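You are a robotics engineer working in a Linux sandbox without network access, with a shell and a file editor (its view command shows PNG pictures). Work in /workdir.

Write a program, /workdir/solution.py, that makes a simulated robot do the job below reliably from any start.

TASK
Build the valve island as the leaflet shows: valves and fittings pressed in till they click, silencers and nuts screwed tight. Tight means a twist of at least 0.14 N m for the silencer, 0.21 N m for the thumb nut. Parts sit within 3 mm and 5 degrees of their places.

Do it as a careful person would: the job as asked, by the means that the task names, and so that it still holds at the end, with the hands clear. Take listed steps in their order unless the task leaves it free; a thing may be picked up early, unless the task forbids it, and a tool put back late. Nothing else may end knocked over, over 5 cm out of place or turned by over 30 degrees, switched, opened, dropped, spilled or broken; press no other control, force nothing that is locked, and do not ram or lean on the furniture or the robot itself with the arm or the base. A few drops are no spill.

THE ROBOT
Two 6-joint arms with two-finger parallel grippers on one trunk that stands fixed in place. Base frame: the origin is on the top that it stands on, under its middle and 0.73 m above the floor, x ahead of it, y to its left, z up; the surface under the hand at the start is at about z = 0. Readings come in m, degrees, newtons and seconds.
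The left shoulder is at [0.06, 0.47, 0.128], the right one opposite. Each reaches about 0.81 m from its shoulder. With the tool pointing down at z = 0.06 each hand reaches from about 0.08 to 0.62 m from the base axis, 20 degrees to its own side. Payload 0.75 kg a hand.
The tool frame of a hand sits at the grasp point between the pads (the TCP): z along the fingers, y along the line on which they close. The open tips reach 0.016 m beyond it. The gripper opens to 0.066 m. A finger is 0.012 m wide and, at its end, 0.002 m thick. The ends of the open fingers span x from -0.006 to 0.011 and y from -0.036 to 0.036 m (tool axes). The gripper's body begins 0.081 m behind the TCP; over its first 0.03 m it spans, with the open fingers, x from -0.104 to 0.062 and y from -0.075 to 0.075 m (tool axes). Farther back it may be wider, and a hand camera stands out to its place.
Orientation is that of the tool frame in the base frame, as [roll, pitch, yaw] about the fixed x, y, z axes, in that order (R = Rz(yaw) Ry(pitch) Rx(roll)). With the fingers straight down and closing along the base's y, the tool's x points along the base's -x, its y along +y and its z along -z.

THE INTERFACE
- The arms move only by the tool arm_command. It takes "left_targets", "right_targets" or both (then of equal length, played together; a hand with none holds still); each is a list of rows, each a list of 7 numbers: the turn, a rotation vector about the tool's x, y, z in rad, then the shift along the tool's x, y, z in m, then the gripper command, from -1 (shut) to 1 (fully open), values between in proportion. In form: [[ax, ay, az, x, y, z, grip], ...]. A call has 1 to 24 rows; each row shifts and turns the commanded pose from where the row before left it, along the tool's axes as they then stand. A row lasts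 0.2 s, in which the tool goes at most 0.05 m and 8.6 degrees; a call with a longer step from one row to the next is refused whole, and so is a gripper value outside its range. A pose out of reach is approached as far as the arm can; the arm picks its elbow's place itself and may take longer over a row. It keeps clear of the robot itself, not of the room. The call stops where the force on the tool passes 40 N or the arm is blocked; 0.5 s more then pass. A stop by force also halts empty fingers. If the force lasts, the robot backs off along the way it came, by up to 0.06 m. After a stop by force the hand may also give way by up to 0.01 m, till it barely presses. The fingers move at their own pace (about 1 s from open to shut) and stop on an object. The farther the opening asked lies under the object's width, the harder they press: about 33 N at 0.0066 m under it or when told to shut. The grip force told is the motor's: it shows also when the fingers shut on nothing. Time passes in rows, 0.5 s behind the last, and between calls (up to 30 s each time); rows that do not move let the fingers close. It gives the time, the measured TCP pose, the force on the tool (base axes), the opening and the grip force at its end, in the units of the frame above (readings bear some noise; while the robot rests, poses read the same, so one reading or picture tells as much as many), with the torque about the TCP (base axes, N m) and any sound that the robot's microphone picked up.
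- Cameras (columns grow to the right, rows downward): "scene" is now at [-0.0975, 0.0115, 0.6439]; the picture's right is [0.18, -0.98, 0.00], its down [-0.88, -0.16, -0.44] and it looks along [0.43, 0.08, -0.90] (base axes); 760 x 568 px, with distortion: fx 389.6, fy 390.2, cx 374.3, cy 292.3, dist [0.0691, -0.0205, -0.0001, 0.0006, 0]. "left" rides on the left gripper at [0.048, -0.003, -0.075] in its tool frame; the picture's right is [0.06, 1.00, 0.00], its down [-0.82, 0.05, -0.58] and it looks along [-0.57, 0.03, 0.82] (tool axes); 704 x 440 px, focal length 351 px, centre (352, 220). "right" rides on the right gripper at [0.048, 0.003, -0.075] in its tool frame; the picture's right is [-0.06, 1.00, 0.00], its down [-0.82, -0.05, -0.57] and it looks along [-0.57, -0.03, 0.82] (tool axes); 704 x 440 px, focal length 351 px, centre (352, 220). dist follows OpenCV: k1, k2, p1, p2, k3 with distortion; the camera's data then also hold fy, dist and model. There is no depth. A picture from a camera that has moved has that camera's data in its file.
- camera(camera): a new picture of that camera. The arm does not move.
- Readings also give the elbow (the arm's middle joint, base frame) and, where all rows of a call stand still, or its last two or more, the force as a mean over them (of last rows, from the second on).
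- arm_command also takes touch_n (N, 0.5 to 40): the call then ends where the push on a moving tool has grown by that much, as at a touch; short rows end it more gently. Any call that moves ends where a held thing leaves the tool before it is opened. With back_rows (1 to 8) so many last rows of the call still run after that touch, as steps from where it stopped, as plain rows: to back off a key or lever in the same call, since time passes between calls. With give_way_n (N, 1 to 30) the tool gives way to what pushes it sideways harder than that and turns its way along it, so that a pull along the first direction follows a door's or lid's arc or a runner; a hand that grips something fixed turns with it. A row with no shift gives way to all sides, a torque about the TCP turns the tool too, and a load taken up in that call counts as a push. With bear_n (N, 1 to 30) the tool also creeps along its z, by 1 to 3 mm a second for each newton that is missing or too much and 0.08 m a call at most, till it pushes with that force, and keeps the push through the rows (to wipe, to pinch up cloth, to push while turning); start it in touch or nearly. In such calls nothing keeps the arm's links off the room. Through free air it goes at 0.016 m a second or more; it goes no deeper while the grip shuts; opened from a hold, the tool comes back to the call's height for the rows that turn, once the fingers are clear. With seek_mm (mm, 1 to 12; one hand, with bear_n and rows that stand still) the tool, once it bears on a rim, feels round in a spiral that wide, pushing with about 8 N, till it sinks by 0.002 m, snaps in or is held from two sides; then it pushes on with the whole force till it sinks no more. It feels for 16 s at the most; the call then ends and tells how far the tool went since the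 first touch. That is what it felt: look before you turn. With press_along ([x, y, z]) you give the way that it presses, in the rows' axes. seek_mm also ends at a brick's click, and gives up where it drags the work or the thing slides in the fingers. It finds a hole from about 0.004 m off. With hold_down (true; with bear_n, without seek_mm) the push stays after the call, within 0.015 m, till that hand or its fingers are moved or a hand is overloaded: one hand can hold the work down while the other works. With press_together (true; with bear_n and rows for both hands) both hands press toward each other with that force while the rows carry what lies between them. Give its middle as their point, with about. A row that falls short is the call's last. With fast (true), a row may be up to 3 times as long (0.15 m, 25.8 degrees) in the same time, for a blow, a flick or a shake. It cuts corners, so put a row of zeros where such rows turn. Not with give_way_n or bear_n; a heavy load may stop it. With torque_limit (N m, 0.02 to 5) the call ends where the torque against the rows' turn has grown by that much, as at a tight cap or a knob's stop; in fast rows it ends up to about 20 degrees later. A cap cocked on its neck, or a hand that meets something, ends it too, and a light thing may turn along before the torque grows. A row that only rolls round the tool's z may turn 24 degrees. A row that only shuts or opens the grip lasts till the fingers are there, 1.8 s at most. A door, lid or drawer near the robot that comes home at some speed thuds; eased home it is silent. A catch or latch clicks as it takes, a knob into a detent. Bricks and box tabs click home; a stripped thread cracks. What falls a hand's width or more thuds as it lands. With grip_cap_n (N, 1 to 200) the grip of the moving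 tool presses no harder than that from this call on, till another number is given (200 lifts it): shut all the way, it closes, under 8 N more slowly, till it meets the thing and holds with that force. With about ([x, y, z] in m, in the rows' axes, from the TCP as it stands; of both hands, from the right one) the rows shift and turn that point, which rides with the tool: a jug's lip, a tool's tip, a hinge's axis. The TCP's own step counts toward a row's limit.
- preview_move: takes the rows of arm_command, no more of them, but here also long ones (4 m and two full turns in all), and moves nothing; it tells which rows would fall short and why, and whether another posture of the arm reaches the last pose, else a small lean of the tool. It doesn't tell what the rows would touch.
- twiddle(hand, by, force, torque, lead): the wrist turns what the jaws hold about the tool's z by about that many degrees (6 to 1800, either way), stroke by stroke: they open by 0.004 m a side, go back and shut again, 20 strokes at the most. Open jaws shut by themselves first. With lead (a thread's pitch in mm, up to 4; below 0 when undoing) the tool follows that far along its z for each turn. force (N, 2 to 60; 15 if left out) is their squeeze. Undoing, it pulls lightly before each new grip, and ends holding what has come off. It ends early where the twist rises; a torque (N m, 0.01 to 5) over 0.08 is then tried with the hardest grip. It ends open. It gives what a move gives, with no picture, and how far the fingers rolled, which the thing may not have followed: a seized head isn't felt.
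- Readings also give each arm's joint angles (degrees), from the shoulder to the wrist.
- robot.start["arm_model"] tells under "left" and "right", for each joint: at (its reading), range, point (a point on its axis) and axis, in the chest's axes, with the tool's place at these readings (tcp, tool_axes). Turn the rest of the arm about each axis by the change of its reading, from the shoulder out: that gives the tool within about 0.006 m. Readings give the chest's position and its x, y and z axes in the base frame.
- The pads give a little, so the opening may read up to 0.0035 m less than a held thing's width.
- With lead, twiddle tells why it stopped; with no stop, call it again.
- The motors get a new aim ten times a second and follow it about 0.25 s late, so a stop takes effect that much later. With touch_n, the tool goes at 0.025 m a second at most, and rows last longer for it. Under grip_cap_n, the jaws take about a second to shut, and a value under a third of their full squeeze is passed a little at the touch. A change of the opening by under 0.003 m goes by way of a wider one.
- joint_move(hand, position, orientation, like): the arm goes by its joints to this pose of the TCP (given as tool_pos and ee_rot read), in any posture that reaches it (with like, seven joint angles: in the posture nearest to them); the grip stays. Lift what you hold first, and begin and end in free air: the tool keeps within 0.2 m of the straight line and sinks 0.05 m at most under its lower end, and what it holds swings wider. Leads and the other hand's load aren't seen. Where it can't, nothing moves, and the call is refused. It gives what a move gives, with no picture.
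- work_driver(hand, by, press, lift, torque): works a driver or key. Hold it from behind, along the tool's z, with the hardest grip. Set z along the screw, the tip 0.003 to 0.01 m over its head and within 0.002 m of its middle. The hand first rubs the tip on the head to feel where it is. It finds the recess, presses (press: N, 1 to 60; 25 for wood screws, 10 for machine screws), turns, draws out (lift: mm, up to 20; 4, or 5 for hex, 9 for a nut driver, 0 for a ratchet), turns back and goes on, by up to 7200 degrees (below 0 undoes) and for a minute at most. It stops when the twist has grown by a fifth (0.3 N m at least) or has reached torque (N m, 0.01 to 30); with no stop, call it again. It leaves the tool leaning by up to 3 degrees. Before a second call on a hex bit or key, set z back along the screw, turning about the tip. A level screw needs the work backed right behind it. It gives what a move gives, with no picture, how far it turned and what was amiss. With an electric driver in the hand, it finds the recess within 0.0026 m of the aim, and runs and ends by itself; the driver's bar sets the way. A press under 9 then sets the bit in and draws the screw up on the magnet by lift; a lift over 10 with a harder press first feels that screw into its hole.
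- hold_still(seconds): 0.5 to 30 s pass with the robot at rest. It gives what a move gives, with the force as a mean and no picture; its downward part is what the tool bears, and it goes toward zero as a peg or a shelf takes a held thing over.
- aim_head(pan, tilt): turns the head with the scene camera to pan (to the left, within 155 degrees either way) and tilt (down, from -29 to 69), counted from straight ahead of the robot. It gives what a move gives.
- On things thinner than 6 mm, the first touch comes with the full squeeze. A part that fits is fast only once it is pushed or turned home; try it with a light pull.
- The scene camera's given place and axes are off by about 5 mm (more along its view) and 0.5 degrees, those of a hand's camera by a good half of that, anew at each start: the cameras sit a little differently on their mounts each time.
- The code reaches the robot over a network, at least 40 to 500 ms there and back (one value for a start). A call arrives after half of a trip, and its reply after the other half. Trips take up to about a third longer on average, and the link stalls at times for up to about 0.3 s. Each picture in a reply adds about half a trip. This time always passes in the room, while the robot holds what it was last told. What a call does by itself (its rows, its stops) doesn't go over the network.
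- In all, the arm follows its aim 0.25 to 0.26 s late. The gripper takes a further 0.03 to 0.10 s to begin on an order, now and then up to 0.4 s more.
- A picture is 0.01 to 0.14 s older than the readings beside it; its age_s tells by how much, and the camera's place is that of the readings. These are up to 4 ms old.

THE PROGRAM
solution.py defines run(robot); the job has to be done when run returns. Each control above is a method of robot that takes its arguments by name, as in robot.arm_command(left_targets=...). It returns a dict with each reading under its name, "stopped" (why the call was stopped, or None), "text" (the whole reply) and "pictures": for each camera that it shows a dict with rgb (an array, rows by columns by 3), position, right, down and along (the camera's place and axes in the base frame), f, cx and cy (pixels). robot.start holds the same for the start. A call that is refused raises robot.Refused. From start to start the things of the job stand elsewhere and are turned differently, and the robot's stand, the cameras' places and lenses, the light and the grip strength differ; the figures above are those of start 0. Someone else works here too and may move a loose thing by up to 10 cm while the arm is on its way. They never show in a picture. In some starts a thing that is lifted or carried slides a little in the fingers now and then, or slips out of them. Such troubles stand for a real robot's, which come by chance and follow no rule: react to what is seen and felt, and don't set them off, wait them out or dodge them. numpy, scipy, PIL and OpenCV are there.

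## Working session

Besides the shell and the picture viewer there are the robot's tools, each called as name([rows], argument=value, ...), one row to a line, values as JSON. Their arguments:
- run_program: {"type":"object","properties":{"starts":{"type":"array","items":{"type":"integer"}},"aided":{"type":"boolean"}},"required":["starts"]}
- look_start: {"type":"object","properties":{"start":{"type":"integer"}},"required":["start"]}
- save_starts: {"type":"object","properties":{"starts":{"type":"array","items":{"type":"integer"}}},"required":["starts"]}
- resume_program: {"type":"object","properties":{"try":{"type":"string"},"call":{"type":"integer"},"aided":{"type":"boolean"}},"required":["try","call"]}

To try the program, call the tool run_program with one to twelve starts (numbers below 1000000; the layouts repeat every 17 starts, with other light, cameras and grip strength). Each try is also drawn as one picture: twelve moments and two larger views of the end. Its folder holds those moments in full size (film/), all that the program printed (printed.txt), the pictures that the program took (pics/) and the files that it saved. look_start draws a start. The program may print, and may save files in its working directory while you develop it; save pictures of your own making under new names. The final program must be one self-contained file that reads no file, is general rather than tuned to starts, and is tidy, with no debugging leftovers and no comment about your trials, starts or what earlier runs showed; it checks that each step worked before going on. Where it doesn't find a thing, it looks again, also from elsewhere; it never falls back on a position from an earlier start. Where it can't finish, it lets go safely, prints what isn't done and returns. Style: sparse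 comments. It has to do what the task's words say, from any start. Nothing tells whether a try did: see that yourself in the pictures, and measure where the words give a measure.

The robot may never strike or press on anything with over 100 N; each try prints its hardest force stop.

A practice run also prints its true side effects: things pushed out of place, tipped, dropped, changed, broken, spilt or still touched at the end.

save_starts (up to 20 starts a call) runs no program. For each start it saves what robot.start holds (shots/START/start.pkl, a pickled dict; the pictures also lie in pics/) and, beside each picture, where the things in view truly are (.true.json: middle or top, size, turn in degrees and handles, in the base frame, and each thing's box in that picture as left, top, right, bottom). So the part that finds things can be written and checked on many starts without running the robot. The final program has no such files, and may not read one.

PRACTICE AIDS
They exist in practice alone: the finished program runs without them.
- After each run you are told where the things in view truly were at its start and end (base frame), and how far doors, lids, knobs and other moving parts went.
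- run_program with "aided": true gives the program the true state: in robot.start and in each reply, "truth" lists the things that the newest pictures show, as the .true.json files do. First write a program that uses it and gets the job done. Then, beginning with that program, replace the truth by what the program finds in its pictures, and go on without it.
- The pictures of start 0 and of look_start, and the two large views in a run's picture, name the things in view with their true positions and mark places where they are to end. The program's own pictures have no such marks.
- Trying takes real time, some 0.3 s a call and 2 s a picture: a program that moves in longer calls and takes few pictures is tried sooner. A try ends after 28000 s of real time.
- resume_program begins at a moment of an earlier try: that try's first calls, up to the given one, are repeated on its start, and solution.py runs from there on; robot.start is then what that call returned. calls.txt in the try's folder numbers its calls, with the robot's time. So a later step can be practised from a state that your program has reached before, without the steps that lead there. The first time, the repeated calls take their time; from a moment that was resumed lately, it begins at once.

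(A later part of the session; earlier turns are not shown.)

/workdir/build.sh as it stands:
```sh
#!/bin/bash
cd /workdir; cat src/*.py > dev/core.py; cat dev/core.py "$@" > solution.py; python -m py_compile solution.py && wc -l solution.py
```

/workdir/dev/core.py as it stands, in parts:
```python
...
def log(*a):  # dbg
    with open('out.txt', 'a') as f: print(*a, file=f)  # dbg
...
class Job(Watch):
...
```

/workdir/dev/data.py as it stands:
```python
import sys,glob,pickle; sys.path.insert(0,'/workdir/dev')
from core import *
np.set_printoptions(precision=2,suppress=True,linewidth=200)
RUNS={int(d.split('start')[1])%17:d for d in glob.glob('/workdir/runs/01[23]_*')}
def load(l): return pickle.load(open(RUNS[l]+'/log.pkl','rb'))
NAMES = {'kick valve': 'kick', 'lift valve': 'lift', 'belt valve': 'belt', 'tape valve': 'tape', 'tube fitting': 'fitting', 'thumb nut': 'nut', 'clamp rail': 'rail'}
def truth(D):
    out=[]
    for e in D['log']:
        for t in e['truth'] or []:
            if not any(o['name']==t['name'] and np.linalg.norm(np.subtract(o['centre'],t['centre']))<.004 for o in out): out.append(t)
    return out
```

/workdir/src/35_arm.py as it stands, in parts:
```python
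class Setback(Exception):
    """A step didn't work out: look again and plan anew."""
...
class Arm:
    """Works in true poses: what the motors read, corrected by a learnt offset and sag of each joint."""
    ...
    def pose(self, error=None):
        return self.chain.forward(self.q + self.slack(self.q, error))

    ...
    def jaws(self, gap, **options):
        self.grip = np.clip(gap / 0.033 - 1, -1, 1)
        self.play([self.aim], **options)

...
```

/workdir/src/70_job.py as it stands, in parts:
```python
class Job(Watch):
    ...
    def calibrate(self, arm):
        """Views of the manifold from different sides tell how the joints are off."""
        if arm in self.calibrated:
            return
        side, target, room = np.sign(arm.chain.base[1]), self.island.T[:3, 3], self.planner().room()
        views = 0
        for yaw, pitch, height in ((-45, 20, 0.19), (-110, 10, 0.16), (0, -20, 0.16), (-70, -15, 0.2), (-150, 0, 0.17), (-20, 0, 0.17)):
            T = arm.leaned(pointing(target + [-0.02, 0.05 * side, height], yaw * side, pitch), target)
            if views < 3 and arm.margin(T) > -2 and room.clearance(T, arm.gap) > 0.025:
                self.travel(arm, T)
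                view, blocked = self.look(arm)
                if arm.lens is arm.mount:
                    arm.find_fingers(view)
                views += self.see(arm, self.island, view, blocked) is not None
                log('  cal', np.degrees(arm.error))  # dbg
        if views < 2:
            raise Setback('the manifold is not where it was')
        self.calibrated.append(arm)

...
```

```bash
cd /tmp; export OMP_NUM_THREADS=1; (python /workdir/dev/s9.py 0 1 2 3 4 5 6 7 8 > a.txt & python /workdir/dev/s9.py 9 10 11 12 13 14 15 16 > b.txt; wait); cat a.txt b.txt | python -c "
import sys
for l in sys.stdin:
    w=l.split(); print(w[0],len(w)-2,*[x for x in w[1:] if 'TABLE' in x or '/' in x or 'STUCK' in x],w[-1])"
cat > /workdir/dev/inj.py <<'E'


import random
_follow, _pick, _survey = Arm.follow, Job.pick, Job.survey
RNG, PLAN, SEEN = random.Random(), {'n': None, 'p': 0, 'left': 4}, []


def follow(self, path, step=0.028, **options):
    if self.load and not self.load.seat and PLAN['n'] is not None:
        PLAN['n'] -= 1
        if PLAN['n'] < 0:
            PLAN['n'] = None; PLAN['left'] -= 1
            _follow(self, path[:max(1, int(len(path) * RNG.uniform(.3, 1.05)))], step)
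            log('INJECT', self.load.kind, (self.pose() @ self.G)[:3, 3])
            self.jaws(0.066); self.jaws(0); SEEN.append(self.load.kind)
            raise Setback('injected drop')
    return _follow(self, path, step, **options)


def pick(self, arm, part, grasp, T):
    PLAN['n'] = RNG.choice([0, 1, 2, 2, 3, 4]) if RNG.random() < PLAN['p'] and PLAN['left'] > 0 and part.T[2, 2] > .9 else None
    return _pick(self, arm, part, grasp, T)


def survey(self, parts=True):
    if SEEN:
        SEEN.pop(); r = self.head.robot.camera(camera='scene')
        log('  TRUTH', *['%s %s t%d y%d' % (t['name'], np.round(t['centre'], 3), t['tilt'], t['yaw']) for t in r.get('truth') or [] if t['tilt'] > 8 and t['name'] != 'leaflet'])
    return _survey(self, parts)


Arm.follow, Job.pick, Job.survey = follow, pick, survey
_run = run


def run(robot):
    RNG.seed(int(robot.start['pictures']['scene']['rgb'].sum()))
    PLAN['p'] = RNG.choice(RATES)
    log('RATE', PLAN['p'])
    _run(robot)


RATES = [0, 0.3]
E
cd /workdir; ./build.sh dev/inj.py; rm -rf runs/00[2-9]_* runs/01[01]_*/pics; df -h /workdir | tail -1
```

```text
0 14 tapL4.6/20s fitR3.5/9 silR3.9>TABLE 11s
1 21 belL3.0/9xs tapL4.3>TABLE lifL5.4>TABLE lifR2.6/9s kicL9.3/45s>TABLE kicR3.4/20s fitR5.2>TABLE fitL2.5/9 fitR5.2>TABLE fitL2.6/9 silR3.9>TABLE raiL5.3>TABLE raiR2.2/9 nutR7.2>TABLE nutL4.4/20(105) 31s
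2 15 lifL2.9/9xs belL3.6/9 kicL4.5>TABLE raiL4.8>TABLE 10s
3 15 tapL6.1/9>TABLE tapL2.6/9s fitR2.9/9 fitR4.1/20 fitR4.2>TABLE nutR3.1/9(120) 11s
4 16 kicL3.0/9x belL4.2/20xs tapL4.5>TABLE lifL6.5/9>TABLE lifR2.8/9s fitR3.9/20s raiR2.9/9 nutR6.8>TABLE nutL3.9/9(75) 11s
5 16 lifL2.7/9 belL3.8/9 tapL4.0/20s fitR2.7/9 fitR3.9/20 fitR4.2>TABLE silR3.6>TABLE raiL3.4/20 nutR5.3/20>TABLE 11s
6 13 tapL3.0/9 lifL4.1/20s fitR2.7/9 fitR3.0/9 fitR3.7/20s fitR3.8/20s silL2.3/9(285) silL3.6/9(120) nutL4.1/20(195) 7s
7 14 tapL5.1/9x>TABLE fitR4.4/20s silR2.9/9(210) nutR3.3/9(120) 10s
8 14 belL3.0/9s tapL3.9/20s lifL5.5/29>TABLE fitR4.5/20s silR2.9/9(150) raiL3.2/9 nutR3.9/9(75) 9s
9 14 tapL2.7/9s silR3.8>TABLE 11s
10 14 tapL2.7/9s belL8.2/49s>TABLE silR4.4/20(90) 12s
11 15 tapR2.9/9s belL4.2>TABLE kicL4.3>TABLE fitR3.1/9 fitR3.7/9 raiL4.4/20 11s
12 13 tapL2.6/9s nutR5.1/20(105) 11s
13 13 belL2.6/9s tapR2.7/9s fitR2.9/9 silR3.3/9(195) raiL2.6/9 9s
14 15 silR26.3/90s>TABLE silR5.9/50>TABLE 14s
15 16 lifL3.7/20s fitR4.3/20 fitR4.2>TABLE fitR4.3>TABLE silR3.7>TABLE nutR3.3/9(150) 16s
16 20 belL26.2/89s>TABLE belL7.0/50s>TABLE fitR4.2>TABLE fitR4.3>TABLE fitR4.3>TABLE fitR4.7>TABLE silR3.1/9(135) silR4.3>TABLE raiL3.5/9 nutR5.8/29(90) 35s
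1785 solution.py
/dev/vda        252G  3.6G   78G   5% /
```

run_program(starts=[51,52,53,54,55,56,58,62,63,64,65,67], aided=true)

```text
start 51: the program ran to its end; ended at 226 s after 30 calls; force stops 0; side effects: none; picture: runs/017_start51/film.png
truly, at the start (base frame, m): manifold middle [0.271, 0.07, 0.038], turned -95.0 degrees; clamp rail middle [0.141, 0.251, 0.015], turned -113.0 degrees; kick valve middle [0.444, 0.191, 0.03], turned 28.0 degrees; lift valve middle [0.243, 0.377, 0.03], turned -45.0 degrees; belt valve middle [0.391, 0.016, 0.03], turned 30.0 degrees; tape valve middle [0.205, 0.455, 0.03], turned 31.0 degrees; tube fitting middle [0.363, 0.085, 0.016], turned 114.0 degrees; tube fitting middle [0.067, -0.063, 0.016], turned 29.0 degrees; tube fitting middle [0.42, -0.042, 0.016], turned 76.0 degrees; tube fitting middle [0.176, -0.151, 0.016], turned -72.0 degrees; silencer middle [0.271, -0.283, 0.026], turned 130.0 degrees; silencer middle [0.242, -0.146, 0.026], turned -66.0 degrees; thumb nut middle [0.198, -0.273, 0.014], turned -90.0 degrees; thumb nut middle [0.119, 0.046, 0.014], turned -33.0 degrees; fittings rack middle [0.333, -0.246, 0.01], turned -93.0 degrees; valve rack middle [0.34, 0.33, 0.01], turned -90.0 degrees
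truly, at the end (base frame, m): manifold middle [0.271, 0.07, 0.038], turned -95.0 degrees; clamp rail middle [0.141, 0.251, 0.015], turned -113.0 degrees; kick valve middle [0.444, 0.191, 0.03], turned 28.0 degrees; lift valve middle [0.243, 0.377, 0.03], turned -45.0 degrees; belt valve middle [0.391, 0.016, 0.03], turned 30.0 degrees; tape valve middle [0.205, 0.455, 0.03], turned 31.0 degrees; tube fitting middle [0.363, 0.085, 0.016], turned 114.0 degrees; tube fitting middle [0.067, -0.063, 0.016], turned 29.0 degrees; tube fitting middle [0.42, -0.042, 0.016], turned 76.0 degrees; tube fitting middle [0.176, -0.151, 0.016], turned -72.0 degrees; silencer middle [0.271, -0.283, 0.026], turned 130.0 degrees; silencer middle [0.242, -0.146, 0.026], turned -66.0 degrees; thumb nut middle [0.198, -0.273, 0.014], turned -90.0 degrees; thumb nut middle [0.119, 0.046, 0.014], turned -33.0 degrees; valve rack middle [0.34, 0.33, 0.01], turned -90.0 degrees; safety goggles middle [0.6, -0.5, 0.037], turned -78.0 degrees
Not done: [('kick', (-48, 14.2, 13)), ('lift', (-16, 14.2, 13)), ('belt', (16, 14.2, 13)), ('tape', (48, 14.2, 13)), ('fitting', (-48, -36, 13)), ('fitting', (-16, -36, 13)), ('fitting', (16, -36, 13)), ('fitting', (48, -36, 13)), ('silencer', (-112, -26, 15)), ('silencer', (112, -26, 15)), ('rail', (0, 30, 50)), ('nut', (-88, 30, 55.5)), ('nut', (88, 30, 55.5))]

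start 52: the program ran to its end; ended at 265 s after 30 calls; force stops 0; side effects: none; picture: runs/017_start52/film.png
truly, at the start (base frame, m): manifold middle [0.386, -0.006, 0.038], turned -131.0 degrees; clamp rail middle [0.3, 0.409, 0.015], turned 78.0 degrees; kick valve middle [0.095, 0.267, 0.011], turned 9.0 degrees; lift valve middle [0.298, 0.233, 0.03], turned 73.0 degrees; belt valve middle [0.475, 0.217, 0.03], turned -148.0 degrees; tape valve middle [0.444, 0.509, 0.03], turned 180.0 degrees; tube fitting middle [0.212, -0.05, 0.016], turned -45.0 degrees; tube fitting middle [0.167, 0.025, 0.016], turned 57.0 degrees; tube fitting middle [0.34, -0.359, 0.016], turned -56.0 degrees; tube fitting middle [0.384, -0.414, 0.016], turned -121.0 degrees; silencer middle [0.331, -0.214, 0.026], turned -11.0 degrees; silencer middle [0.488, -0.262, 0.026], turned -116.0 degrees; thumb nut middle [0.477, -0.2, 0.014], turned 4.0 degrees; thumb nut middle [0.232, -0.222, 0.014], turned 6.0 degrees; fittings rack middle [0.39, -0.24, 0.01], turned -90.0 degrees; leaflet middle [0.629, 0.068, 0.133], turned -89.0 degrees
truly, at the end (base frame, m): manifold middle [0.386, -0.006, 0.038], turned -131.0 degrees; clamp rail middle [0.3, 0.409, 0.015], turned 78.0 degrees; kick valve middle [0.095, 0.267, 0.011], turned 9.0 degrees; lift valve middle [0.298, 0.233, 0.03], turned 73.0 degrees; belt valve middle [0.475, 0.217, 0.03], turned -148.0 degrees; tape valve middle [0.444, 0.509, 0.03], turned 180.0 degrees; tube fitting middle [0.212, -0.05, 0.016], turned -45.0 degrees; tube fitting middle [0.167, 0.025, 0.016], turned 57.0 degrees; tube fitting middle [0.34, -0.359, 0.016], turned -56.0 degrees; tube fitting middle [0.384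, -0.414, 0.016], turned -121.0 degrees; silencer middle [0.331, -0.214, 0.026], turned -11.0 degrees; silencer middle [0.488, -0.262, 0.026], turned -116.0 degrees; thumb nut middle [0.477, -0.2, 0.014], turned 4.0 degrees; thumb nut middle [0.232, -0.222, 0.014], turned 6.0 degrees; valve rack middle [0.39, 0.33, 0.01], turned -90.0 degrees
Not done: [('kick', (-48, 14.2, 13)), ('lift', (-16, 14.2, 13)), ('belt', (16, 14.2, 13)), ('tape', (48, 14.2, 13)), ('fitting', (-48, -36, 13)), ('fitting', (-16, -36, 13)), ('fitting', (16, -36, 13)), ('fitting', (48, -36, 13)), ('silencer', (-112, -26, 15)), ('silencer', (112, -26, 15)), ('rail', (0, 30, 50)), ('nut', (-88, 30, 55.5)), ('nut', (88, 30, 55.5))]

start 53: the program ran to its end; ended at 229 s after 29 calls; force stops 0; side effects: none; picture: runs/017_start53/film.png
truly, at the start (base frame, m): manifold middle [0.208, -0.078, 0.038], turned 180.0 degrees; clamp rail middle [0.067, 0.19, 0.015], turned -31.0 degrees; kick valve middle [0.282, 0.135, 0.03], turned -17.0 degrees; lift valve middle [0.425, 0.302, 0.03], turned 179.0 degrees; belt valve middle [0.344, 0.072, 0.03], turned -1.0 degrees; tape valve middle [0.218, 0.336, 0.03], turned 64.0 degrees; tube fitting middle [0.276, 0.213, 0.016], turned 75.0 degrees; tube fitting middle [0.239, -0.204, 0.016], turned 157.0 degrees; tube fitting middle [0.447, -0.186, 0.016], turned -7.0 degrees; tube fitting middle [0.243, -0.248, 0.016], turned 161.0 degrees; silencer middle [0.212, 0.085, 0.026], turned 132.0 degrees; silencer middle [0.458, -0.092, 0.026], turned 173.0 degrees; thumb nut middle [0.258, -0.298, 0.014], turned 4.0 degrees; thumb nut middle [0.141, 0.067, 0.014], turned 163.0 degrees; fittings rack middle [0.34, -0.24, 0.01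], turned -90.0 degrees; valve rack middle [0.34, 0.33, 0.01], turned -90.0 degrees
truly, at the end (base frame, m): manifold middle [0.208, -0.078, 0.038], turned 180.0 degrees; clamp rail middle [0.067, 0.19, 0.015], turned -31.0 degrees; kick valve middle [0.282, 0.135, 0.03], turned -17.0 degrees; lift valve middle [0.425, 0.302, 0.03], turned 179.0 degrees; belt valve middle [0.344, 0.072, 0.03], turned -1.0 degrees; tape valve middle [0.218, 0.336, 0.03], turned 64.0 degrees; tube fitting middle [0.276, 0.213, 0.016], turned 75.0 degrees; tube fitting middle [0.239, -0.204, 0.016], turned 157.0 degrees; tube fitting middle [0.447, -0.186, 0.016], turned -7.0 degrees; tube fitting middle [0.243, -0.248, 0.016], turned 161.0 degrees; silencer middle [0.212, 0.085, 0.026], turned 132.0 degrees; silencer middle [0.458, -0.092, 0.026], turned 173.0 degrees; thumb nut middle [0.258, -0.298, 0.014], turned 4.0 degrees; thumb nut middle [0.141, 0.067, 0.014], turned 163.0 degrees; valve rack middle [0.34, 0.33, 0.01], turned -90.0 degrees; safety goggles middle [0.6, -0.5, 0.037], turned -78.0 degrees
Not done: [('kick', (-48, 14.2, 13)), ('lift', (-16, 14.2, 13)), ('belt', (16, 14.2, 13)), ('tape', (48, 14.2, 13)), ('fitting', (-48, -36, 13)), ('fitting', (-16, -36, 13)), ('fitting', (16, -36, 13)), ('fitting', (48, -36, 13)), ('silencer', (-112, -26, 15)), ('silencer', (112, -26, 15)), ('rail', (0, 30, 50)), ('nut', (-88, 30, 55.5)), ('nut', (88, 30, 55.5))]

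start 54: the program ran to its end; ended at 261 s after 30 calls; force stops 0; side effects: none; picture: runs/017_start54/film.png
truly, at the start (base frame, m): manifold middle [0.391, 0.056, 0.038], turned -90.0 degrees; clamp rail middle [0.261, 0.468, 0.015], turned -74.0 degrees; kick valve middle [0.505, 0.356, 0.03], turned 168.0 degrees; lift valve middle [0.242, 0.24, 0.03], turned -37.0 degrees; belt valve middle [0.315, 0.25, 0.03], turned 3.0 degrees; tape valve middle [0.157, 0.308, 0.03], turned -5.0 degrees; tube fitting middle [0.307, -0.273, 0.016], turned 151.0 degrees; tube fitting middle [0.312, -0.155, 0.016], turned 32.0 degrees; tube fitting middle [0.354, -0.328, 0.016], turned 20.0 degrees; tube fitting middle [0.497, -0.279, 0.016], turned 131.0 degrees; silencer middle [0.246, 0.088, 0.026], turned 113.0 degrees; silencer middle [0.292, 0.009, 0.026], turned -112.0 degrees; thumb nut middle [0.186, -0.059, 0.014], turned -151.0 degrees; thumb nut middle [0.229, -0.008, 0.014], turned 90.0 degrees; fittings rack middle [0.39, -0.19, 0.01], turned -90.0 degrees; leaflet middle [0.634, 0.069, 0.133], turned -77.0 degrees
truly, at the end (base frame, m): manifold middle [0.391, 0.056, 0.038], turned -90.0 degrees; clamp rail middle [0.261, 0.468, 0.015], turned -74.0 degrees; kick valve middle [0.505, 0.356, 0.03], turned 168.0 degrees; lift valve middle [0.242, 0.24, 0.03], turned -37.0 degrees; belt valve middle [0.315, 0.25, 0.03], turned 3.0 degrees; tape valve middle [0.157, 0.308, 0.03], turned -5.0 degrees; tube fitting middle [0.307, -0.273, 0.016], turned 151.0 degrees; tube fitting middle [0.312, -0.155, 0.016], turned 32.0 degrees; tube fitting middle [0.354, -0.328, 0.016], turned 20.0 degrees; tube fitting middle [0.497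, -0.279, 0.016], turned 131.0 degrees; silencer middle [0.246, 0.088, 0.026], turned 113.0 degrees; silencer middle [0.292, 0.009, 0.026], turned -112.0 degrees; thumb nut middle [0.186, -0.059, 0.014], turned -151.0 degrees; thumb nut middle [0.229, -0.008, 0.014], turned 90.0 degrees; valve rack middle [0.39, 0.38, 0.01], turned -90.0 degrees
Not done: [('kick', (-48, 14.2, 13)), ('lift', (-16, 14.2, 13)), ('belt', (16, 14.2, 13)), ('tape', (48, 14.2, 13)), ('fitting', (-48, -36, 13)), ('fitting', (-16, -36, 13)), ('fitting', (16, -36, 13)), ('fitting', (48, -36, 13)), ('silencer', (-112, -26, 15)), ('silencer', (112, -26, 15)), ('rail', (0, 30, 50)), ('nut', (-88, 30, 55.5)), ('nut', (88, 30, 55.5))]

start 55: the program ran to its end; ended at 258 s after 29 calls; force stops 0; side effects: none; picture: runs/017_start55/film.png
truly, at the start (base frame, m): manifold middle [0.409, -0.01, 0.038], turned -114.0 degrees; clamp rail middle [0.156, 0.101, 0.015], turned 19.0 degrees; kick valve middle [0.203, 0.225, 0.03], turned 27.0 degrees; lift valve middle [0.193, 0.327, 0.03], turned -105.0 degrees; belt valve middle [0.501, 0.207, 0.03], turned 142.0 degrees; tape valve middle [0.329, 0.444, 0.03], turned 63.0 degrees; tube fitting middle [0.534, -0.249, 0.016], turned -36.0 degrees; tube fitting middle [0.53, -0.182, 0.016], turned 175.0 degrees; tube fitting middle [0.273, 0.016, 0.016], turned -36.0 degrees; tube fitting middle [0.467, -0.176, 0.016], turned 166.0 degrees; silencer middle [0.197, 0.01, 0.026], turned 171.0 degrees; silencer middle [0.342, -0.424, 0.026], turned -178.0 degrees; thumb nut middle [0.231, -0.118, 0.014], turned -105.0 degrees; thumb nut middle [0.202, -0.26, 0.014], turned -63.0 degrees; valve rack middle [0.39, 0.28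, 0.01], turned -90.0 degrees; fittings rack middle [0.39, -0.29, 0.01], turned -90.0 degrees
truly, at the end (base frame, m): manifold middle [0.409, -0.01, 0.038], turned -114.0 degrees; clamp rail middle [0.156, 0.101, 0.015], turned 19.0 degrees; kick valve middle [0.203, 0.225, 0.03], turned 27.0 degrees; lift valve middle [0.193, 0.327, 0.03], turned -105.0 degrees; belt valve middle [0.501, 0.207, 0.03], turned 142.0 degrees; tape valve middle [0.329, 0.444, 0.03], turned 63.0 degrees; tube fitting middle [0.534, -0.249, 0.016], turned -36.0 degrees; tube fitting middle [0.53, -0.182, 0.016], turned 175.0 degrees; tube fitting middle [0.273, 0.016, 0.016], turned -36.0 degrees; tube fitting middle [0.467, -0.176, 0.016], turned 166.0 degrees; silencer middle [0.197, 0.01, 0.026], turned 171.0 degrees; silencer middle [0.342, -0.424, 0.026], turned -178.0 degrees; thumb nut middle [0.231, -0.118, 0.014], turned -105.0 degrees; thumb nut middle [0.202, -0.26, 0.014], turned -63.0 degrees; fittings rack middle [0.39, -0.29, 0.01], turned -90.0 degrees; valve rack middle [0.39, 0.28, 0.01], turned -90.0 degrees
Not done: [('kick', (-48, 14.2, 13)), ('lift', (-16, 14.2, 13)), ('belt', (16, 14.2, 13)), ('tape', (48, 14.2, 13)), ('fitting', (-48, -36, 13)), ('fitting', (-16, -36, 13)), ('fitting', (16, -36, 13)), ('fitting', (48, -36, 13)), ('silencer', (-112, -26, 15)), ('silencer', (112, -26, 15)), ('rail', (0, 30, 50)), ('nut', (-88, 30, 55.5)), ('nut', (88, 30, 55.5))]

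start 56: the program ran to its end; ended at 296 s after 30 calls; force stops 0; side effects: none; picture: runs/017_start56/film.png
truly, at the start (base frame, m): manifold middle [0.418, 0.02, 0.038], turned -95.0 degrees; clamp rail middle [0.188, 0.029, 0.015], turned 140.0 degrees; kick valve middle [0.289, 0.176, 0.03], turned -51.0 degrees; lift valve middle [0.16, 0.172, 0.03], turned 142.0 degrees; belt valve middle [0.324, 0.455, 0.03], turned 27.0 degrees; tape valve middle [0.51, 0.222, 0.03], turned -63.0 degrees; tube fitting middle [0.429, -0.171, 0.016], turned 68.0 degrees; tube fitting middle [0.54, -0.353, 0.016], turned -4.0 degrees; tube fitting middle [0.263, -0.182, 0.016], turned 63.0 degrees; tube fitting middle [0.157, -0.256, 0.016], turned 58.0 degrees; silencer middle [0.435, -0.4, 0.026], turned -95.0 degrees; silencer middle [0.344, -0.16, 0.026], turned 77.0 degrees; thumb nut middle [0.32, -0.083, 0.014], turned 116.0 degrees; thumb nut middle [0.19, -0.396, 0.014], turned 1.0 degrees; fittings rack middle [0.38, -0.3, 0.01], turned -91.0 degrees; valve rack middle [0.39, 0.28, 0.01], turned -90.0 degrees
truly, at the end (base frame, m): manifold middle [0.418, 0.02, 0.038], turned -95.0 degrees; clamp rail middle [0.188, 0.029, 0.015], turned 140.0 degrees; kick valve middle [0.289, 0.176, 0.03], turned -51.0 degrees; lift valve middle [0.16, 0.172, 0.03], turned 142.0 degrees; belt valve middle [0.324, 0.455, 0.03], turned 27.0 degrees; tape valve middle [0.51, 0.222, 0.03], turned -63.0 degrees; tube fitting middle [0.429, -0.171, 0.016], turned 68.0 degrees; tube fitting middle [0.54, -0.353, 0.016], turned -4.0 degrees; tube fitting middle [0.263, -0.182, 0.016], turned 63.0 degrees; tube fitting middle [0.157, -0.256, 0.016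], turned 58.0 degrees; silencer middle [0.435, -0.4, 0.026], turned -95.0 degrees; silencer middle [0.344, -0.16, 0.026], turned 77.0 degrees; thumb nut middle [0.32, -0.083, 0.014], turned 116.0 degrees; thumb nut middle [0.19, -0.396, 0.014], turned 1.0 degrees; fittings rack middle [0.38, -0.3, 0.01], turned -91.0 degrees; valve rack middle [0.39, 0.28, 0.01], turned -90.0 degrees
Not done: [('kick', (-48, 14.2, 13)), ('lift', (-16, 14.2, 13)), ('belt', (16, 14.2, 13)), ('tape', (48, 14.2, 13)), ('fitting', (-48, -36, 13)), ('fitting', (-16, -36, 13)), ('fitting', (16, -36, 13)), ('fitting', (48, -36, 13)), ('silencer', (-112, -26, 15)), ('silencer', (112, -26, 15)), ('rail', (0, 30, 50)), ('nut', (-88, 30, 55.5)), ('nut', (88, 30, 55.5))]

start 58: the program ran to its end; ended at 211 s after 30 calls; force stops 0; side effects: none; picture: runs/017_start58/film.png
truly, at the start (base frame, m): manifold middle [0.209, 0.0, 0.038], turned 21.0 degrees; clamp rail middle [0.181, 0.217, 0.015], turned -106.0 degrees; kick valve middle [0.282, 0.291, 0.03], turned 43.0 degrees; lift valve middle [0.399, 0.397, 0.03], turned 64.0 degrees; belt valve middle [0.386, 0.05, 0.03], turned 2.0 degrees; tape valve middle [0.57, 0.19, 0.03], turned 31.0 degrees; tube fitting middle [0.475, -0.245, 0.016], turned 27.0 degrees; tube fitting middle [0.405, -0.474, 0.016], turned 64.0 degrees; tube fitting middle [0.508, -0.364, 0.016], turned 79.0 degrees; tube fitting middle [0.192, -0.437, 0.016], turned 50.0 degrees; silencer middle [0.19, -0.163, 0.026], turned 19.0 degrees; silencer middle [0.194, -0.344, 0.026], turned 39.0 degrees; thumb nut middle [0.272, -0.168, 0.014], turned -51.0 degrees; thumb nut middle [0.372, -0.197, 0.014], turned 53.0 degrees; valve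 rack middle [0.39, 0.23, 0.01], turned -90.0 degrees; fittings rack middle [0.39, -0.34, 0.01], turned -90.0 degrees
truly, at the end (base frame, m): manifold middle [0.209, 0.0, 0.038], turned 21.0 degrees; clamp rail middle [0.181, 0.217, 0.015], turned -106.0 degrees; kick valve middle [0.282, 0.291, 0.03], turned 43.0 degrees; lift valve middle [0.399, 0.397, 0.03], turned 64.0 degrees; belt valve middle [0.386, 0.05, 0.03], turned 2.0 degrees; tape valve middle [0.57, 0.19, 0.03], turned 31.0 degrees; tube fitting middle [0.475, -0.245, 0.016], turned 27.0 degrees; tube fitting middle [0.405, -0.474, 0.016], turned 64.0 degrees; tube fitting middle [0.508, -0.364, 0.016], turned 79.0 degrees; tube fitting middle [0.192, -0.437, 0.016], turned 50.0 degrees; silencer middle [0.19, -0.163, 0.026], turned 19.0 degrees; silencer middle [0.194, -0.344, 0.026], turned 39.0 degrees; thumb nut middle [0.272, -0.168, 0.014], turned -51.0 degrees; thumb nut middle [0.372, -0.197, 0.014], turned 53.0 degrees; fittings rack middle [0.39, -0.34, 0.01], turned -90.0 degrees; safety goggles middle [0.65, -0.6, 0.037], turned -78.0 degrees
Not done: [('kick', (-48, 14.2, 13)), ('lift', (-16, 14.2, 13)), ('belt', (16, 14.2, 13)), ('tape', (48, 14.2, 13)), ('fitting', (-48, -36, 13)), ('fitting', (-16, -36, 13)), ('fitting', (16, -36, 13)), ('fitting', (48, -36, 13)), ('silencer', (-112, -26, 15)), ('silencer', (112, -26, 15)), ('rail', (0, 30, 50)), ('nut', (-88, 30, 55.5)), ('nut', (88, 30, 55.5))]

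start 62: the program ran to its end; ended at 235 s after 29 calls; force stops 0; side effects: none; picture: runs/017_start62/film.png
truly, at the start (base frame, m): manifold middle [0.226, -0.098, 0.038], turned 12.0 degrees; clamp rail middle [0.074, 0.245, 0.015], turned 72.0 degrees; kick valve middle [0.229, 0.166, 0.03], turned -117.0 degrees; lift valve middle [0.422, -0.06, 0.03], turned -157.0 degrees; belt valve middle [0.466, 0.194, 0.03], turned -8.0 degrees; tape valve middle [0.244, 0.099, 0.03], turned 98.0 degrees; tube fitting middle [0.316, 0.018, 0.016], turned -66.0 degrees; tube fitting middle [0.201, -0.39, 0.016], turned 173.0 degrees; tube fitting middle [0.46, -0.168, 0.016], turned 104.0 degrees; tube fitting middle [0.235, -0.455, 0.016], turned -97.0 degrees; silencer middle [0.305, -0.409, 0.026], turned -63.0 degrees; silencer middle [0.451, -0.353, 0.026], turned -146.0 degrees; thumb nut middle [0.248, -0.306, 0.014], turned -7.0 degrees; thumb nut middle [0.179, -0.296, 0.014], turned 133.0 degrees; valve rack middle [0.34, 0.23, 0.01], turned -90.0 degrees; fittings rack middle [0.349, -0.308, 0.01], turned -105.0 degrees
truly, at the end (base frame, m): manifold middle [0.226, -0.098, 0.038], turned 12.0 degrees; clamp rail middle [0.074, 0.245, 0.015], turned 72.0 degrees; kick valve middle [0.229, 0.166, 0.03], turned -117.0 degrees; lift valve middle [0.422, -0.06, 0.03], turned -157.0 degrees; belt valve middle [0.466, 0.194, 0.03], turned -8.0 degrees; tape valve middle [0.244, 0.099, 0.03], turned 98.0 degrees; tube fitting middle [0.316, 0.018, 0.016], turned -66.0 degrees; tube fitting middle [0.201, -0.39, 0.016], turned 173.0 degrees; tube fitting middle [0.46, -0.168, 0.016], turned 104.0 degrees; tube fitting middle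 [0.235, -0.455, 0.016], turned -97.0 degrees; silencer middle [0.305, -0.409, 0.026], turned -63.0 degrees; silencer middle [0.451, -0.353, 0.026], turned -146.0 degrees; thumb nut middle [0.248, -0.306, 0.014], turned -7.0 degrees; thumb nut middle [0.179, -0.296, 0.014], turned 133.0 degrees; fittings rack middle [0.349, -0.308, 0.01], turned -105.0 degrees; safety goggles middle [0.6, -0.6, 0.037], turned -78.0 degrees
Not done: [('kick', (-48, 14.2, 13)), ('lift', (-16, 14.2, 13)), ('belt', (16, 14.2, 13)), ('tape', (48, 14.2, 13)), ('fitting', (-48, -36, 13)), ('fitting', (-16, -36, 13)), ('fitting', (16, -36, 13)), ('fitting', (48, -36, 13)), ('silencer', (-112, -26, 15)), ('silencer', (112, -26, 15)), ('rail', (0, 30, 50)), ('nut', (-88, 30, 55.5)), ('nut', (88, 30, 55.5))]

start 63: the program ran to its end; ended at 273 s after 29 calls; force stops 0; side effects: none; picture: runs/017_start63/film.png
truly, at the start (base frame, m): manifold middle [0.214, -0.051, 0.038], turned 102.0 degrees; clamp rail middle [0.397, 0.135, 0.015], turned -172.0 degrees; kick valve middle [0.363, -0.038, 0.03], turned -55.0 degrees; lift valve middle [0.265, 0.216, 0.03], turned 73.0 degrees; belt valve middle [0.179, 0.318, 0.03], turned -161.0 degrees; tape valve middle [0.433, 0.032, 0.03], turned -98.0 degrees; tube fitting middle [0.231, -0.316, 0.016], turned 169.0 degrees; tube fitting middle [0.359, -0.116, 0.016], turned -63.0 degrees; tube fitting middle [0.48, -0.141, 0.016], turned 63.0 degrees; tube fitting middle [0.242, -0.358, 0.016], turned 57.0 degrees; silencer middle [0.309, -0.346, 0.026], turned 97.0 degrees; silencer middle [0.321, -0.24, 0.026], turned 42.0 degrees; thumb nut middle [0.5, -0.378, 0.014], turned 13.0 degrees; thumb nut middle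 [0.074, -0.328, 0.014], turned -118.0 degrees; valve rack middle [0.39, 0.28, 0.01], turned -90.0 degrees; fittings rack middle [0.39, -0.29, 0.01], turned -90.0 degrees
truly, at the end (base frame, m): manifold middle [0.214, -0.051, 0.038], turned 102.0 degrees; clamp rail middle [0.397, 0.135, 0.015], turned -172.0 degrees; kick valve middle [0.363, -0.038, 0.03], turned -55.0 degrees; lift valve middle [0.265, 0.216, 0.03], turned 73.0 degrees; belt valve middle [0.179, 0.318, 0.03], turned -161.0 degrees; tape valve middle [0.433, 0.032, 0.03], turned -98.0 degrees; tube fitting middle [0.231, -0.316, 0.016], turned 169.0 degrees; tube fitting middle [0.359, -0.116, 0.016], turned -63.0 degrees; tube fitting middle [0.48, -0.141, 0.016], turned 63.0 degrees; tube fitting middle [0.242, -0.358, 0.016], turned 57.0 degrees; silencer middle [0.309, -0.346, 0.026], turned 97.0 degrees; silencer middle [0.321, -0.24, 0.026], turned 42.0 degrees; thumb nut middle [0.5, -0.378, 0.014], turned 13.0 degrees; thumb nut middle [0.074, -0.328, 0.014], turned -118.0 degrees; fittings rack middle [0.39, -0.29, 0.01], turned -90.0 degrees; valve rack middle [0.39, 0.28, 0.01], turned -90.0 degrees
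Not done: [('kick', (-48, 14.2, 13)), ('lift', (-16, 14.2, 13)), ('belt', (16, 14.2, 13)), ('tape', (48, 14.2, 13)), ('fitting', (-48, -36, 13)), ('fitting', (-16, -36, 13)), ('fitting', (16, -36, 13)), ('fitting', (48, -36, 13)), ('silencer', (-112, -26, 15)), ('silencer', (112, -26, 15)), ('rail', (0, 30, 50)), ('nut', (-88, 30, 55.5)), ('nut', (88, 30, 55.5))]

start 64: the program ran to its end; ended at 216 s after 30 calls; force stops 0; side effects: none; picture: runs/017_start64/film.png
truly, at the start (base frame, m): manifold middle [0.258, -0.053, 0.038], turned -86.0 degrees; clamp rail middle [0.223, 0.328, 0.015], turned 84.0 degrees; kick valve middle [0.181, 0.17, 0.03], turned -97.0 degrees; lift valve middle [0.461, 0.172, 0.03], turned 56.0 degrees; belt valve middle [0.42, 0.27, 0.03], turned -7.0 degrees; tape valve middle [0.426, -0.033, 0.03], turned 34.0 degrees; tube fitting middle [0.408, -0.218, 0.016], turned 102.0 degrees; tube fitting middle [0.44, -0.153, 0.016], turned 71.0 degrees; tube fitting middle [0.176, -0.324, 0.016], turned -173.0 degrees; tube fitting middle [0.155, -0.264, 0.016], turned 130.0 degrees; silencer middle [0.123, -0.308, 0.026], turned 95.0 degrees; silencer middle [0.274, -0.333, 0.026], turned 17.0 degrees; thumb nut middle [0.157, -0.031, 0.014], turned -4.0 degrees; thumb nut middle [0.431, -0.421, 0.014], turned -26.0 degrees; fittings rack middle [0.34, -0.34, 0.01], turned -90.0 degrees; leaflet middle [0.616, -0.101, 0.133], turned -95.0 degrees
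truly, at the end (base frame, m): manifold middle [0.258, -0.053, 0.038], turned -86.0 degrees; clamp rail middle [0.223, 0.328, 0.015], turned 84.0 degrees; kick valve middle [0.181, 0.17, 0.03], turned -97.0 degrees; lift valve middle [0.461, 0.172, 0.03], turned 56.0 degrees; belt valve middle [0.42, 0.27, 0.03], turned -7.0 degrees; tape valve middle [0.426, -0.033, 0.03], turned 34.0 degrees; tube fitting middle [0.408, -0.218, 0.016], turned 102.0 degrees; tube fitting middle [0.44, -0.153, 0.016], turned 71.0 degrees; tube fitting middle [0.176, -0.324, 0.016], turned -173.0 degrees; tube fitting middle [0.155, -0.264, 0.016], turned 130.0 degrees; silencer middle [0.123, -0.308, 0.026], turned 95.0 degrees; silencer middle [0.274, -0.333, 0.026], turned 17.0 degrees; thumb nut middle [0.157, -0.031, 0.014], turned -4.0 degrees; thumb nut middle [0.431, -0.421, 0.014], turned -26.0 degrees; fittings rack middle [0.34, -0.34, 0.01], turned -90.0 degrees; safety goggles middle [0.6, -0.6, 0.037], turned -78.0 degrees
Not done: [('kick', (-48, 14.2, 13)), ('lift', (-16, 14.2, 13)), ('belt', (16, 14.2, 13)), ('tape', (48, 14.2, 13)), ('fitting', (-48, -36, 13)), ('fitting', (-16, -36, 13)), ('fitting', (16, -36, 13)), ('fitting', (48, -36, 13)), ('silencer', (-112, -26, 15)), ('silencer', (112, -26, 15)), ('rail', (0, 30, 50)), ('nut', (-88, 30, 55.5)), ('nut', (88, 30, 55.5))]

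start 65: the program ran to its end; ended at 244 s after 30 calls; force stops 0; side effects: none; picture: runs/017_start65/film.png
truly, at the start (base frame, m): manifold middle [0.225, -0.02, 0.038], turned 2.0 degrees; clamp rail middle [0.3, 0.316, 0.015], turned -104.0 degrees; kick valve middle [0.15, 0.283, 0.03], turned 23.0 degrees; lift valve middle [0.449, 0.078, 0.03], turned 143.0 degrees; belt valve middle [0.153, 0.128, 0.03], turned -14.0 degrees; tube fitting middle [0.297, -0.367, 0.016], turned -108.0 degrees; tube fitting middle [0.498, -0.389, 0.016], turned 95.0 degrees; tube fitting middle [0.275, -0.298, 0.016], turned -12.0 degrees; tube fitting middle [0.097, -0.229, 0.016], turned -81.0 degrees; silencer middle [0.475, -0.23, 0.012], turned 112.0 degrees; silencer middle [0.292, -0.223, 0.026], turned 146.0 degrees; thumb nut middle [0.424, -0.16, 0.014], turned -169.0 degrees; thumb nut middle [0.326, -0.51, 0.014], turned -133.0 degrees; valve rack middle [0.39, 0.23, 0.01], turned -90.0 degrees; fittings rack middle [0.39, -0.34, 0.01], turned -90.0 degrees; leaflet middle [0.66, -0.121, 0.133], turned -93.0 degrees
truly, at the end (base frame, m): manifold middle [0.225, -0.02, 0.038], turned 2.0 degrees; clamp rail middle [0.3, 0.316, 0.015], turned -104.0 degrees; kick valve middle [0.15, 0.283, 0.03], turned 23.0 degrees; lift valve middle [0.449, 0.078, 0.03], turned 143.0 degrees; belt valve middle [0.153, 0.128, 0.03], turned -14.0 degrees; tape valve middle [0.521, 0.371, 0.03], turned 45.0 degrees; tube fitting middle [0.297, -0.367, 0.016], turned -108.0 degrees; tube fitting middle [0.498, -0.389, 0.016], turned 95.0 degrees; tube fitting middle [0.275, -0.298, 0.016], turned -12.0 degrees; tube fitting middle [0.097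, -0.229, 0.016], turned -81.0 degrees; silencer middle [0.475, -0.23, 0.012], turned 112.0 degrees; silencer middle [0.292, -0.223, 0.026], turned 146.0 degrees; thumb nut middle [0.424, -0.16, 0.014], turned -169.0 degrees; thumb nut middle [0.326, -0.51, 0.014], turned -133.0 degrees; fittings rack middle [0.39, -0.34, 0.01], turned -90.0 degrees; safety goggles middle [0.65, -0.6, 0.037], turned -78.0 degrees
Not done: [('kick', (-48, 14.2, 13)), ('lift', (-16, 14.2, 13)), ('belt', (16, 14.2, 13)), ('tape', (48, 14.2, 13)), ('fitting', (-48, -36, 13)), ('fitting', (-16, -36, 13)), ('fitting', (16, -36, 13)), ('fitting', (48, -36, 13)), ('silencer', (-112, -26, 15)), ('silencer', (112, -26, 15)), ('rail', (0, 30, 50)), ('nut', (-88, 30, 55.5)), ('nut', (88, 30, 55.5))]

start 67: the program ran to its end; ended at 249 s after 30 calls; force stops 0; side effects: none; picture: runs/017_start67/film.png
truly, at the start (base frame, m): manifold middle [0.358, 0.049, 0.038], turned -180.0 degrees; clamp rail middle [0.163, 0.328, 0.015], turned 76.0 degrees; kick valve middle [0.329, 0.413, 0.03], turned -162.0 degrees; lift valve middle [0.259, 0.214, 0.03], turned 162.0 degrees; belt valve middle [0.517, 0.255, 0.011], turned -177.0 degrees; tape valve middle [0.416, 0.404, 0.03], turned -6.0 degrees; tube fitting middle [0.28, -0.267, 0.016], turned 62.0 degrees; tube fitting middle [0.307, -0.197, 0.016], turned -146.0 degrees; tube fitting middle [0.341, -0.131, 0.016], turned -135.0 degrees; tube fitting middle [0.26, -0.398, 0.016], turned 62.0 degrees; silencer middle [0.377, -0.257, 0.026], turned 147.0 degrees; silencer middle [0.174, -0.29, 0.026], turned 120.0 degrees; thumb nut middle [0.278, -0.136, 0.014], turned 1.0 degrees; thumb nut middle [0.387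, -0.094, 0.014], turned 70.0 degrees; fittings rack middle [0.449, -0.321, 0.01], turned -79.0 degrees; valve rack middle [0.44, 0.23, 0.01], turned -84.0 degrees
truly, at the end (base frame, m): manifold middle [0.358, 0.049, 0.038], turned -180.0 degrees; clamp rail middle [0.163, 0.328, 0.015], turned 76.0 degrees; kick valve middle [0.329, 0.413, 0.03], turned -162.0 degrees; lift valve middle [0.259, 0.214, 0.03], turned 162.0 degrees; belt valve middle [0.517, 0.255, 0.011], turned -177.0 degrees; tape valve middle [0.416, 0.404, 0.03], turned -6.0 degrees; tube fitting middle [0.28, -0.267, 0.016], turned 62.0 degrees; tube fitting middle [0.307, -0.197, 0.016], turned -146.0 degrees; tube fitting middle [0.341, -0.131, 0.016], turned -135.0 degrees; tube fitting middle [0.26, -0.398, 0.016], turned 62.0 degrees; silencer middle [0.377, -0.257, 0.026], turned 147.0 degrees; silencer middle [0.174, -0.29, 0.026], turned 120.0 degrees; thumb nut middle [0.278, -0.136, 0.014], turned 1.0 degrees; thumb nut middle [0.387, -0.094, 0.014], turned 70.0 degrees; fittings rack middle [0.449, -0.321, 0.01], turned -79.0 degrees; safety goggles middle [0.65, -0.55, 0.037], turned -78.0 degrees
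Not done: [('kick', (-48, 14.2, 13)), ('lift', (-16, 14.2, 13)), ('belt', (16, 14.2, 13)), ('tape', (48, 14.2, 13)), ('fitting', (-48, -36, 13)), ('fitting', (-16, -36, 13)), ('fitting', (16, -36, 13)), ('fitting', (48, -36, 13)), ('silencer', (-112, -26, 15)), ('silencer', (112, -26, 15)), ('rail', (0, 30, 50)), ('nut', (-88, 30, 55.5)), ('nut', (88, 30, 55.5))]
```

```bash
cd /workdir; head -5 runs/017_start51/out.txt; grep -n "def survey" -A28 src/60_watch.py | sed -n 1,14p; grep -n "def find_manifold" -A9 src/45_survey.py | head -3
```

```text
RATE 0
  manifold 0.00 0.74 0.0 -0.0 -94.6 267.5 71.6 0.0
  see #1 manifold 0.76 0.2 -0.0 -0.0 0.7 -2.4 4.6
  scan #2 15 of 15
plan 1.7 kick left (60, 0, 0.0) (-48, 14.2, 13)
103:    def survey(self, parts=True):
104-        view = self.head.look()
105-        if self.island is None:
106-            leaflet = find_leaflet(view, view.read)[0]
107-            if leaflet is not None:
108-                self.fixed = self.fixed + [apply(leaflet, block(z * np.tan(LEAN) - 8, 195, -215, 215, 0, z + 15)) for z in range(0, 260, 15)]
109-                self.screens = self.screens + [apply(leaflet, [(z * np.tan(LEAN), y, z) for z in (0.03, 0.3) for y in (-0.215, 0.215)])]
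110-            self.island = Thing('manifold', rigid(None, [0.3, 0, 0]))
111-        kept = 0 if self.island.slot is None else refit(view, self.head.eye(), self.island.shape, self.island.T)[1]
112-        if kept < 0.62:
113-            W, score = find_manifold(view, self.head.eye(), self.island.shape, self.island.T[:2, 3], 0.25)
114-            log('  manifold %.2f %.2f' % (kept, score), fmt(W))  # dbg
115-            if max(kept, score) < 0.45:
116-                raise Setback('the manifold is not in sight')
37:def find_manifold(view, eye, shape, near, radius):
38-    top = Overhead(view, eye)
39-    poses = [inv(top.eye) @ rigid(turn('z', yaw), [*near, 0]) for yaw in range(0, 360, 3)]
```

```bash
cd /workdir; sed -n 6,12p runs/017_start51/out.txt; grep -c . runs/017_start51/out.txt; grep SETBACK runs/017_start51/out.txt | uniq -c; cat runs/017_start51/calls.txt | awk '{print $4}' | uniq -c | xargs
```

```text
SETBACK the manifold is not where it was
  see #3 manifold 0.76 0.1 -0.0 -0.0 0.0 -0.0 0.1
  scan #4 15 of 15
plan 1.8 belt left (60, 0, 0.0) (16, 14.2, 13)
SETBACK the manifold is not where it was
  see #5 manifold 0.76 0.0 -0.0 -0.0 -0.0 0.0 0.0
  scan #6 15 of 15
106
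     26 SETBACK the manifold is not where it was
1 aim_head 3 arm_command 26 camera
```

```bash
cd /workdir; rm -rf runs/017_*; sed -i 's/room.clearance(T, arm.gap) > 0.025/room.clearance(T, arm.gap) > 0.02/; s/print(.Not done:., job.todo) if job.todo/print("Not done:", ", ".join(kind for kind, _ in job.todo)) if job.todo/' src/70_job.py; ./build.sh dev/inj.py; tail -3 src/70_job.py
```

```text
1785 solution.py
    job.work()
    job.park()
    print("Not done:", ", ".join(kind for kind, _ in job.todo)) if job.todo else print('The valve island is built.')
```

run_program(starts=[51,52], aided=true)

```text
start 51: the program ran to its end; ended at 1916 s after 1018 calls; force stops 0; side effects: none; picture: runs/018_start51/film.png
truly, at the start (base frame, m): manifold middle [0.271, 0.07, 0.038], turned -95.0 degrees; clamp rail middle [0.141, 0.251, 0.015], turned -113.0 degrees; kick valve middle [0.444, 0.191, 0.03], turned 28.0 degrees; lift valve middle [0.243, 0.377, 0.03], turned -45.0 degrees; belt valve middle [0.391, 0.016, 0.03], turned 30.0 degrees; tape valve middle [0.205, 0.455, 0.03], turned 31.0 degrees; tube fitting middle [0.363, 0.085, 0.016], turned 114.0 degrees; tube fitting middle [0.067, -0.063, 0.016], turned 29.0 degrees; tube fitting middle [0.42, -0.042, 0.016], turned 76.0 degrees; tube fitting middle [0.176, -0.151, 0.016], turned -72.0 degrees; silencer middle [0.271, -0.283, 0.026], turned 130.0 degrees; silencer middle [0.242, -0.146, 0.026], turned -66.0 degrees; thumb nut middle [0.198, -0.273, 0.014], turned -90.0 degrees; thumb nut middle [0.119, 0.046, 0.014], turned -33.0 degrees; fittings rack middle [0.333, -0.246, 0.01], turned -93.0 degrees; valve rack middle [0.34, 0.33, 0.01], turned -90.0 degrees
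truly, at the end (base frame, m): manifold middle [0.258, 0.065, 0.038], turned -96.0 degrees; clamp rail middle [0.288, 0.061, 0.065], turned -96.0 degrees; kick valve middle [0.277, 0.111, 0.042], turned -96.0 degrees; lift valve middle [0.273, 0.079, 0.043], turned -96.0 degrees; belt valve middle [0.27, 0.047, 0.043], turned -96.0 degrees; tape valve middle [0.267, 0.015, 0.043], turned -96.0 degrees; tube fitting middle [0.22, 0.052, 0.029], turned -41.0 degrees; tube fitting middle [0.224, 0.084, 0.029], turned -112.0 degrees; tube fitting middle [0.227, 0.116, 0.029], turned 146.0 degrees; tube fitting middle [0.217, 0.02, 0.029], turned 10.0 degrees; silencer middle [0.243, 0.179, 0.041], turned 53.0 degrees; silencer middle [0.22, -0.044, 0.041], turned 84.0 degrees; thumb nut middle [0.279, -0.026, 0.069], turned 18.0 degrees; thumb nut middle [0.298, 0.149, 0.069], turned -6.0 degrees; valve rack middle [0.34, 0.33, 0.01], turned -90.0 degrees; safety goggles middle [0.6, -0.5, 0.037], turned -78.0 degrees
The valve island is built.

start 52: the program ran to its end; ended at 2881 s after 1432 calls; force stops 0; side effects: none; picture: runs/018_start52/film.png
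truly, at the start (base frame, m): manifold middle [0.386, -0.006, 0.038], turned -131.0 degrees; clamp rail middle [0.3, 0.409, 0.015], turned 78.0 degrees; kick valve middle [0.095, 0.267, 0.011], turned 9.0 degrees; lift valve middle [0.298, 0.233, 0.03], turned 73.0 degrees; belt valve middle [0.475, 0.217, 0.03], turned -148.0 degrees; tape valve middle [0.444, 0.509, 0.03], turned 180.0 degrees; tube fitting middle [0.212, -0.05, 0.016], turned -45.0 degrees; tube fitting middle [0.167, 0.025, 0.016], turned 57.0 degrees; tube fitting middle [0.34, -0.359, 0.016], turned -56.0 degrees; tube fitting middle [0.384, -0.414, 0.016], turned -121.0 degrees; silencer middle [0.331, -0.214, 0.026], turned -11.0 degrees; silencer middle [0.488, -0.262, 0.026], turned -116.0 degrees; thumb nut middle [0.477, -0.2, 0.014], turned 4.0 degrees; thumb nut middle [0.232, -0.222, 0.014], turned 6.0 degrees; fittings rack middle [0.39, -0.24, 0.01], turned -90.0 degrees; leaflet middle [0.629, 0.068, 0.133], turned -89.0 degrees
truly, at the end (base frame, m): manifold middle [0.374, -0.026, 0.038], turned -139.0 degrees; clamp rail middle [0.394, -0.051, 0.065], turned 41.0 degrees; kick valve middle [0.419, -0.005, 0.043], turned -139.0 degrees; lift valve middle [0.395, -0.026, 0.043], turned -139.0 degrees; belt valve middle [0.371, -0.047, 0.042], turned -139.0 degrees; tape valve middle [0.347, -0.069, 0.042], turned -139.0 degrees; tube fitting middle [0.314, -0.031, 0.03], turned 12.0 degrees; tube fitting middle [0.362, 0.011, 0.029], turned -169.0 degrees; tube fitting middle [0.386, 0.032, 0.029], turned -12.0 degrees; tube fitting middle [0.338, -0.01, 0.03], turned -5.0 degrees; silencer middle [0.441, 0.067, 0.041], turned -115.0 degrees; silencer middle [0.272,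 -0.08, 0.041], turned 66.0 degrees; thumb nut middle [0.328, -0.108, 0.069], turned 15.0 degrees; thumb nut middle [0.46, 0.008, 0.069], turned 65.0 degrees; valve rack middle [0.39, 0.33, 0.01], turned -90.0 degrees; fittings rack middle [0.39, -0.24, 0.01], turned -90.0 degrees
The valve island is built.
```

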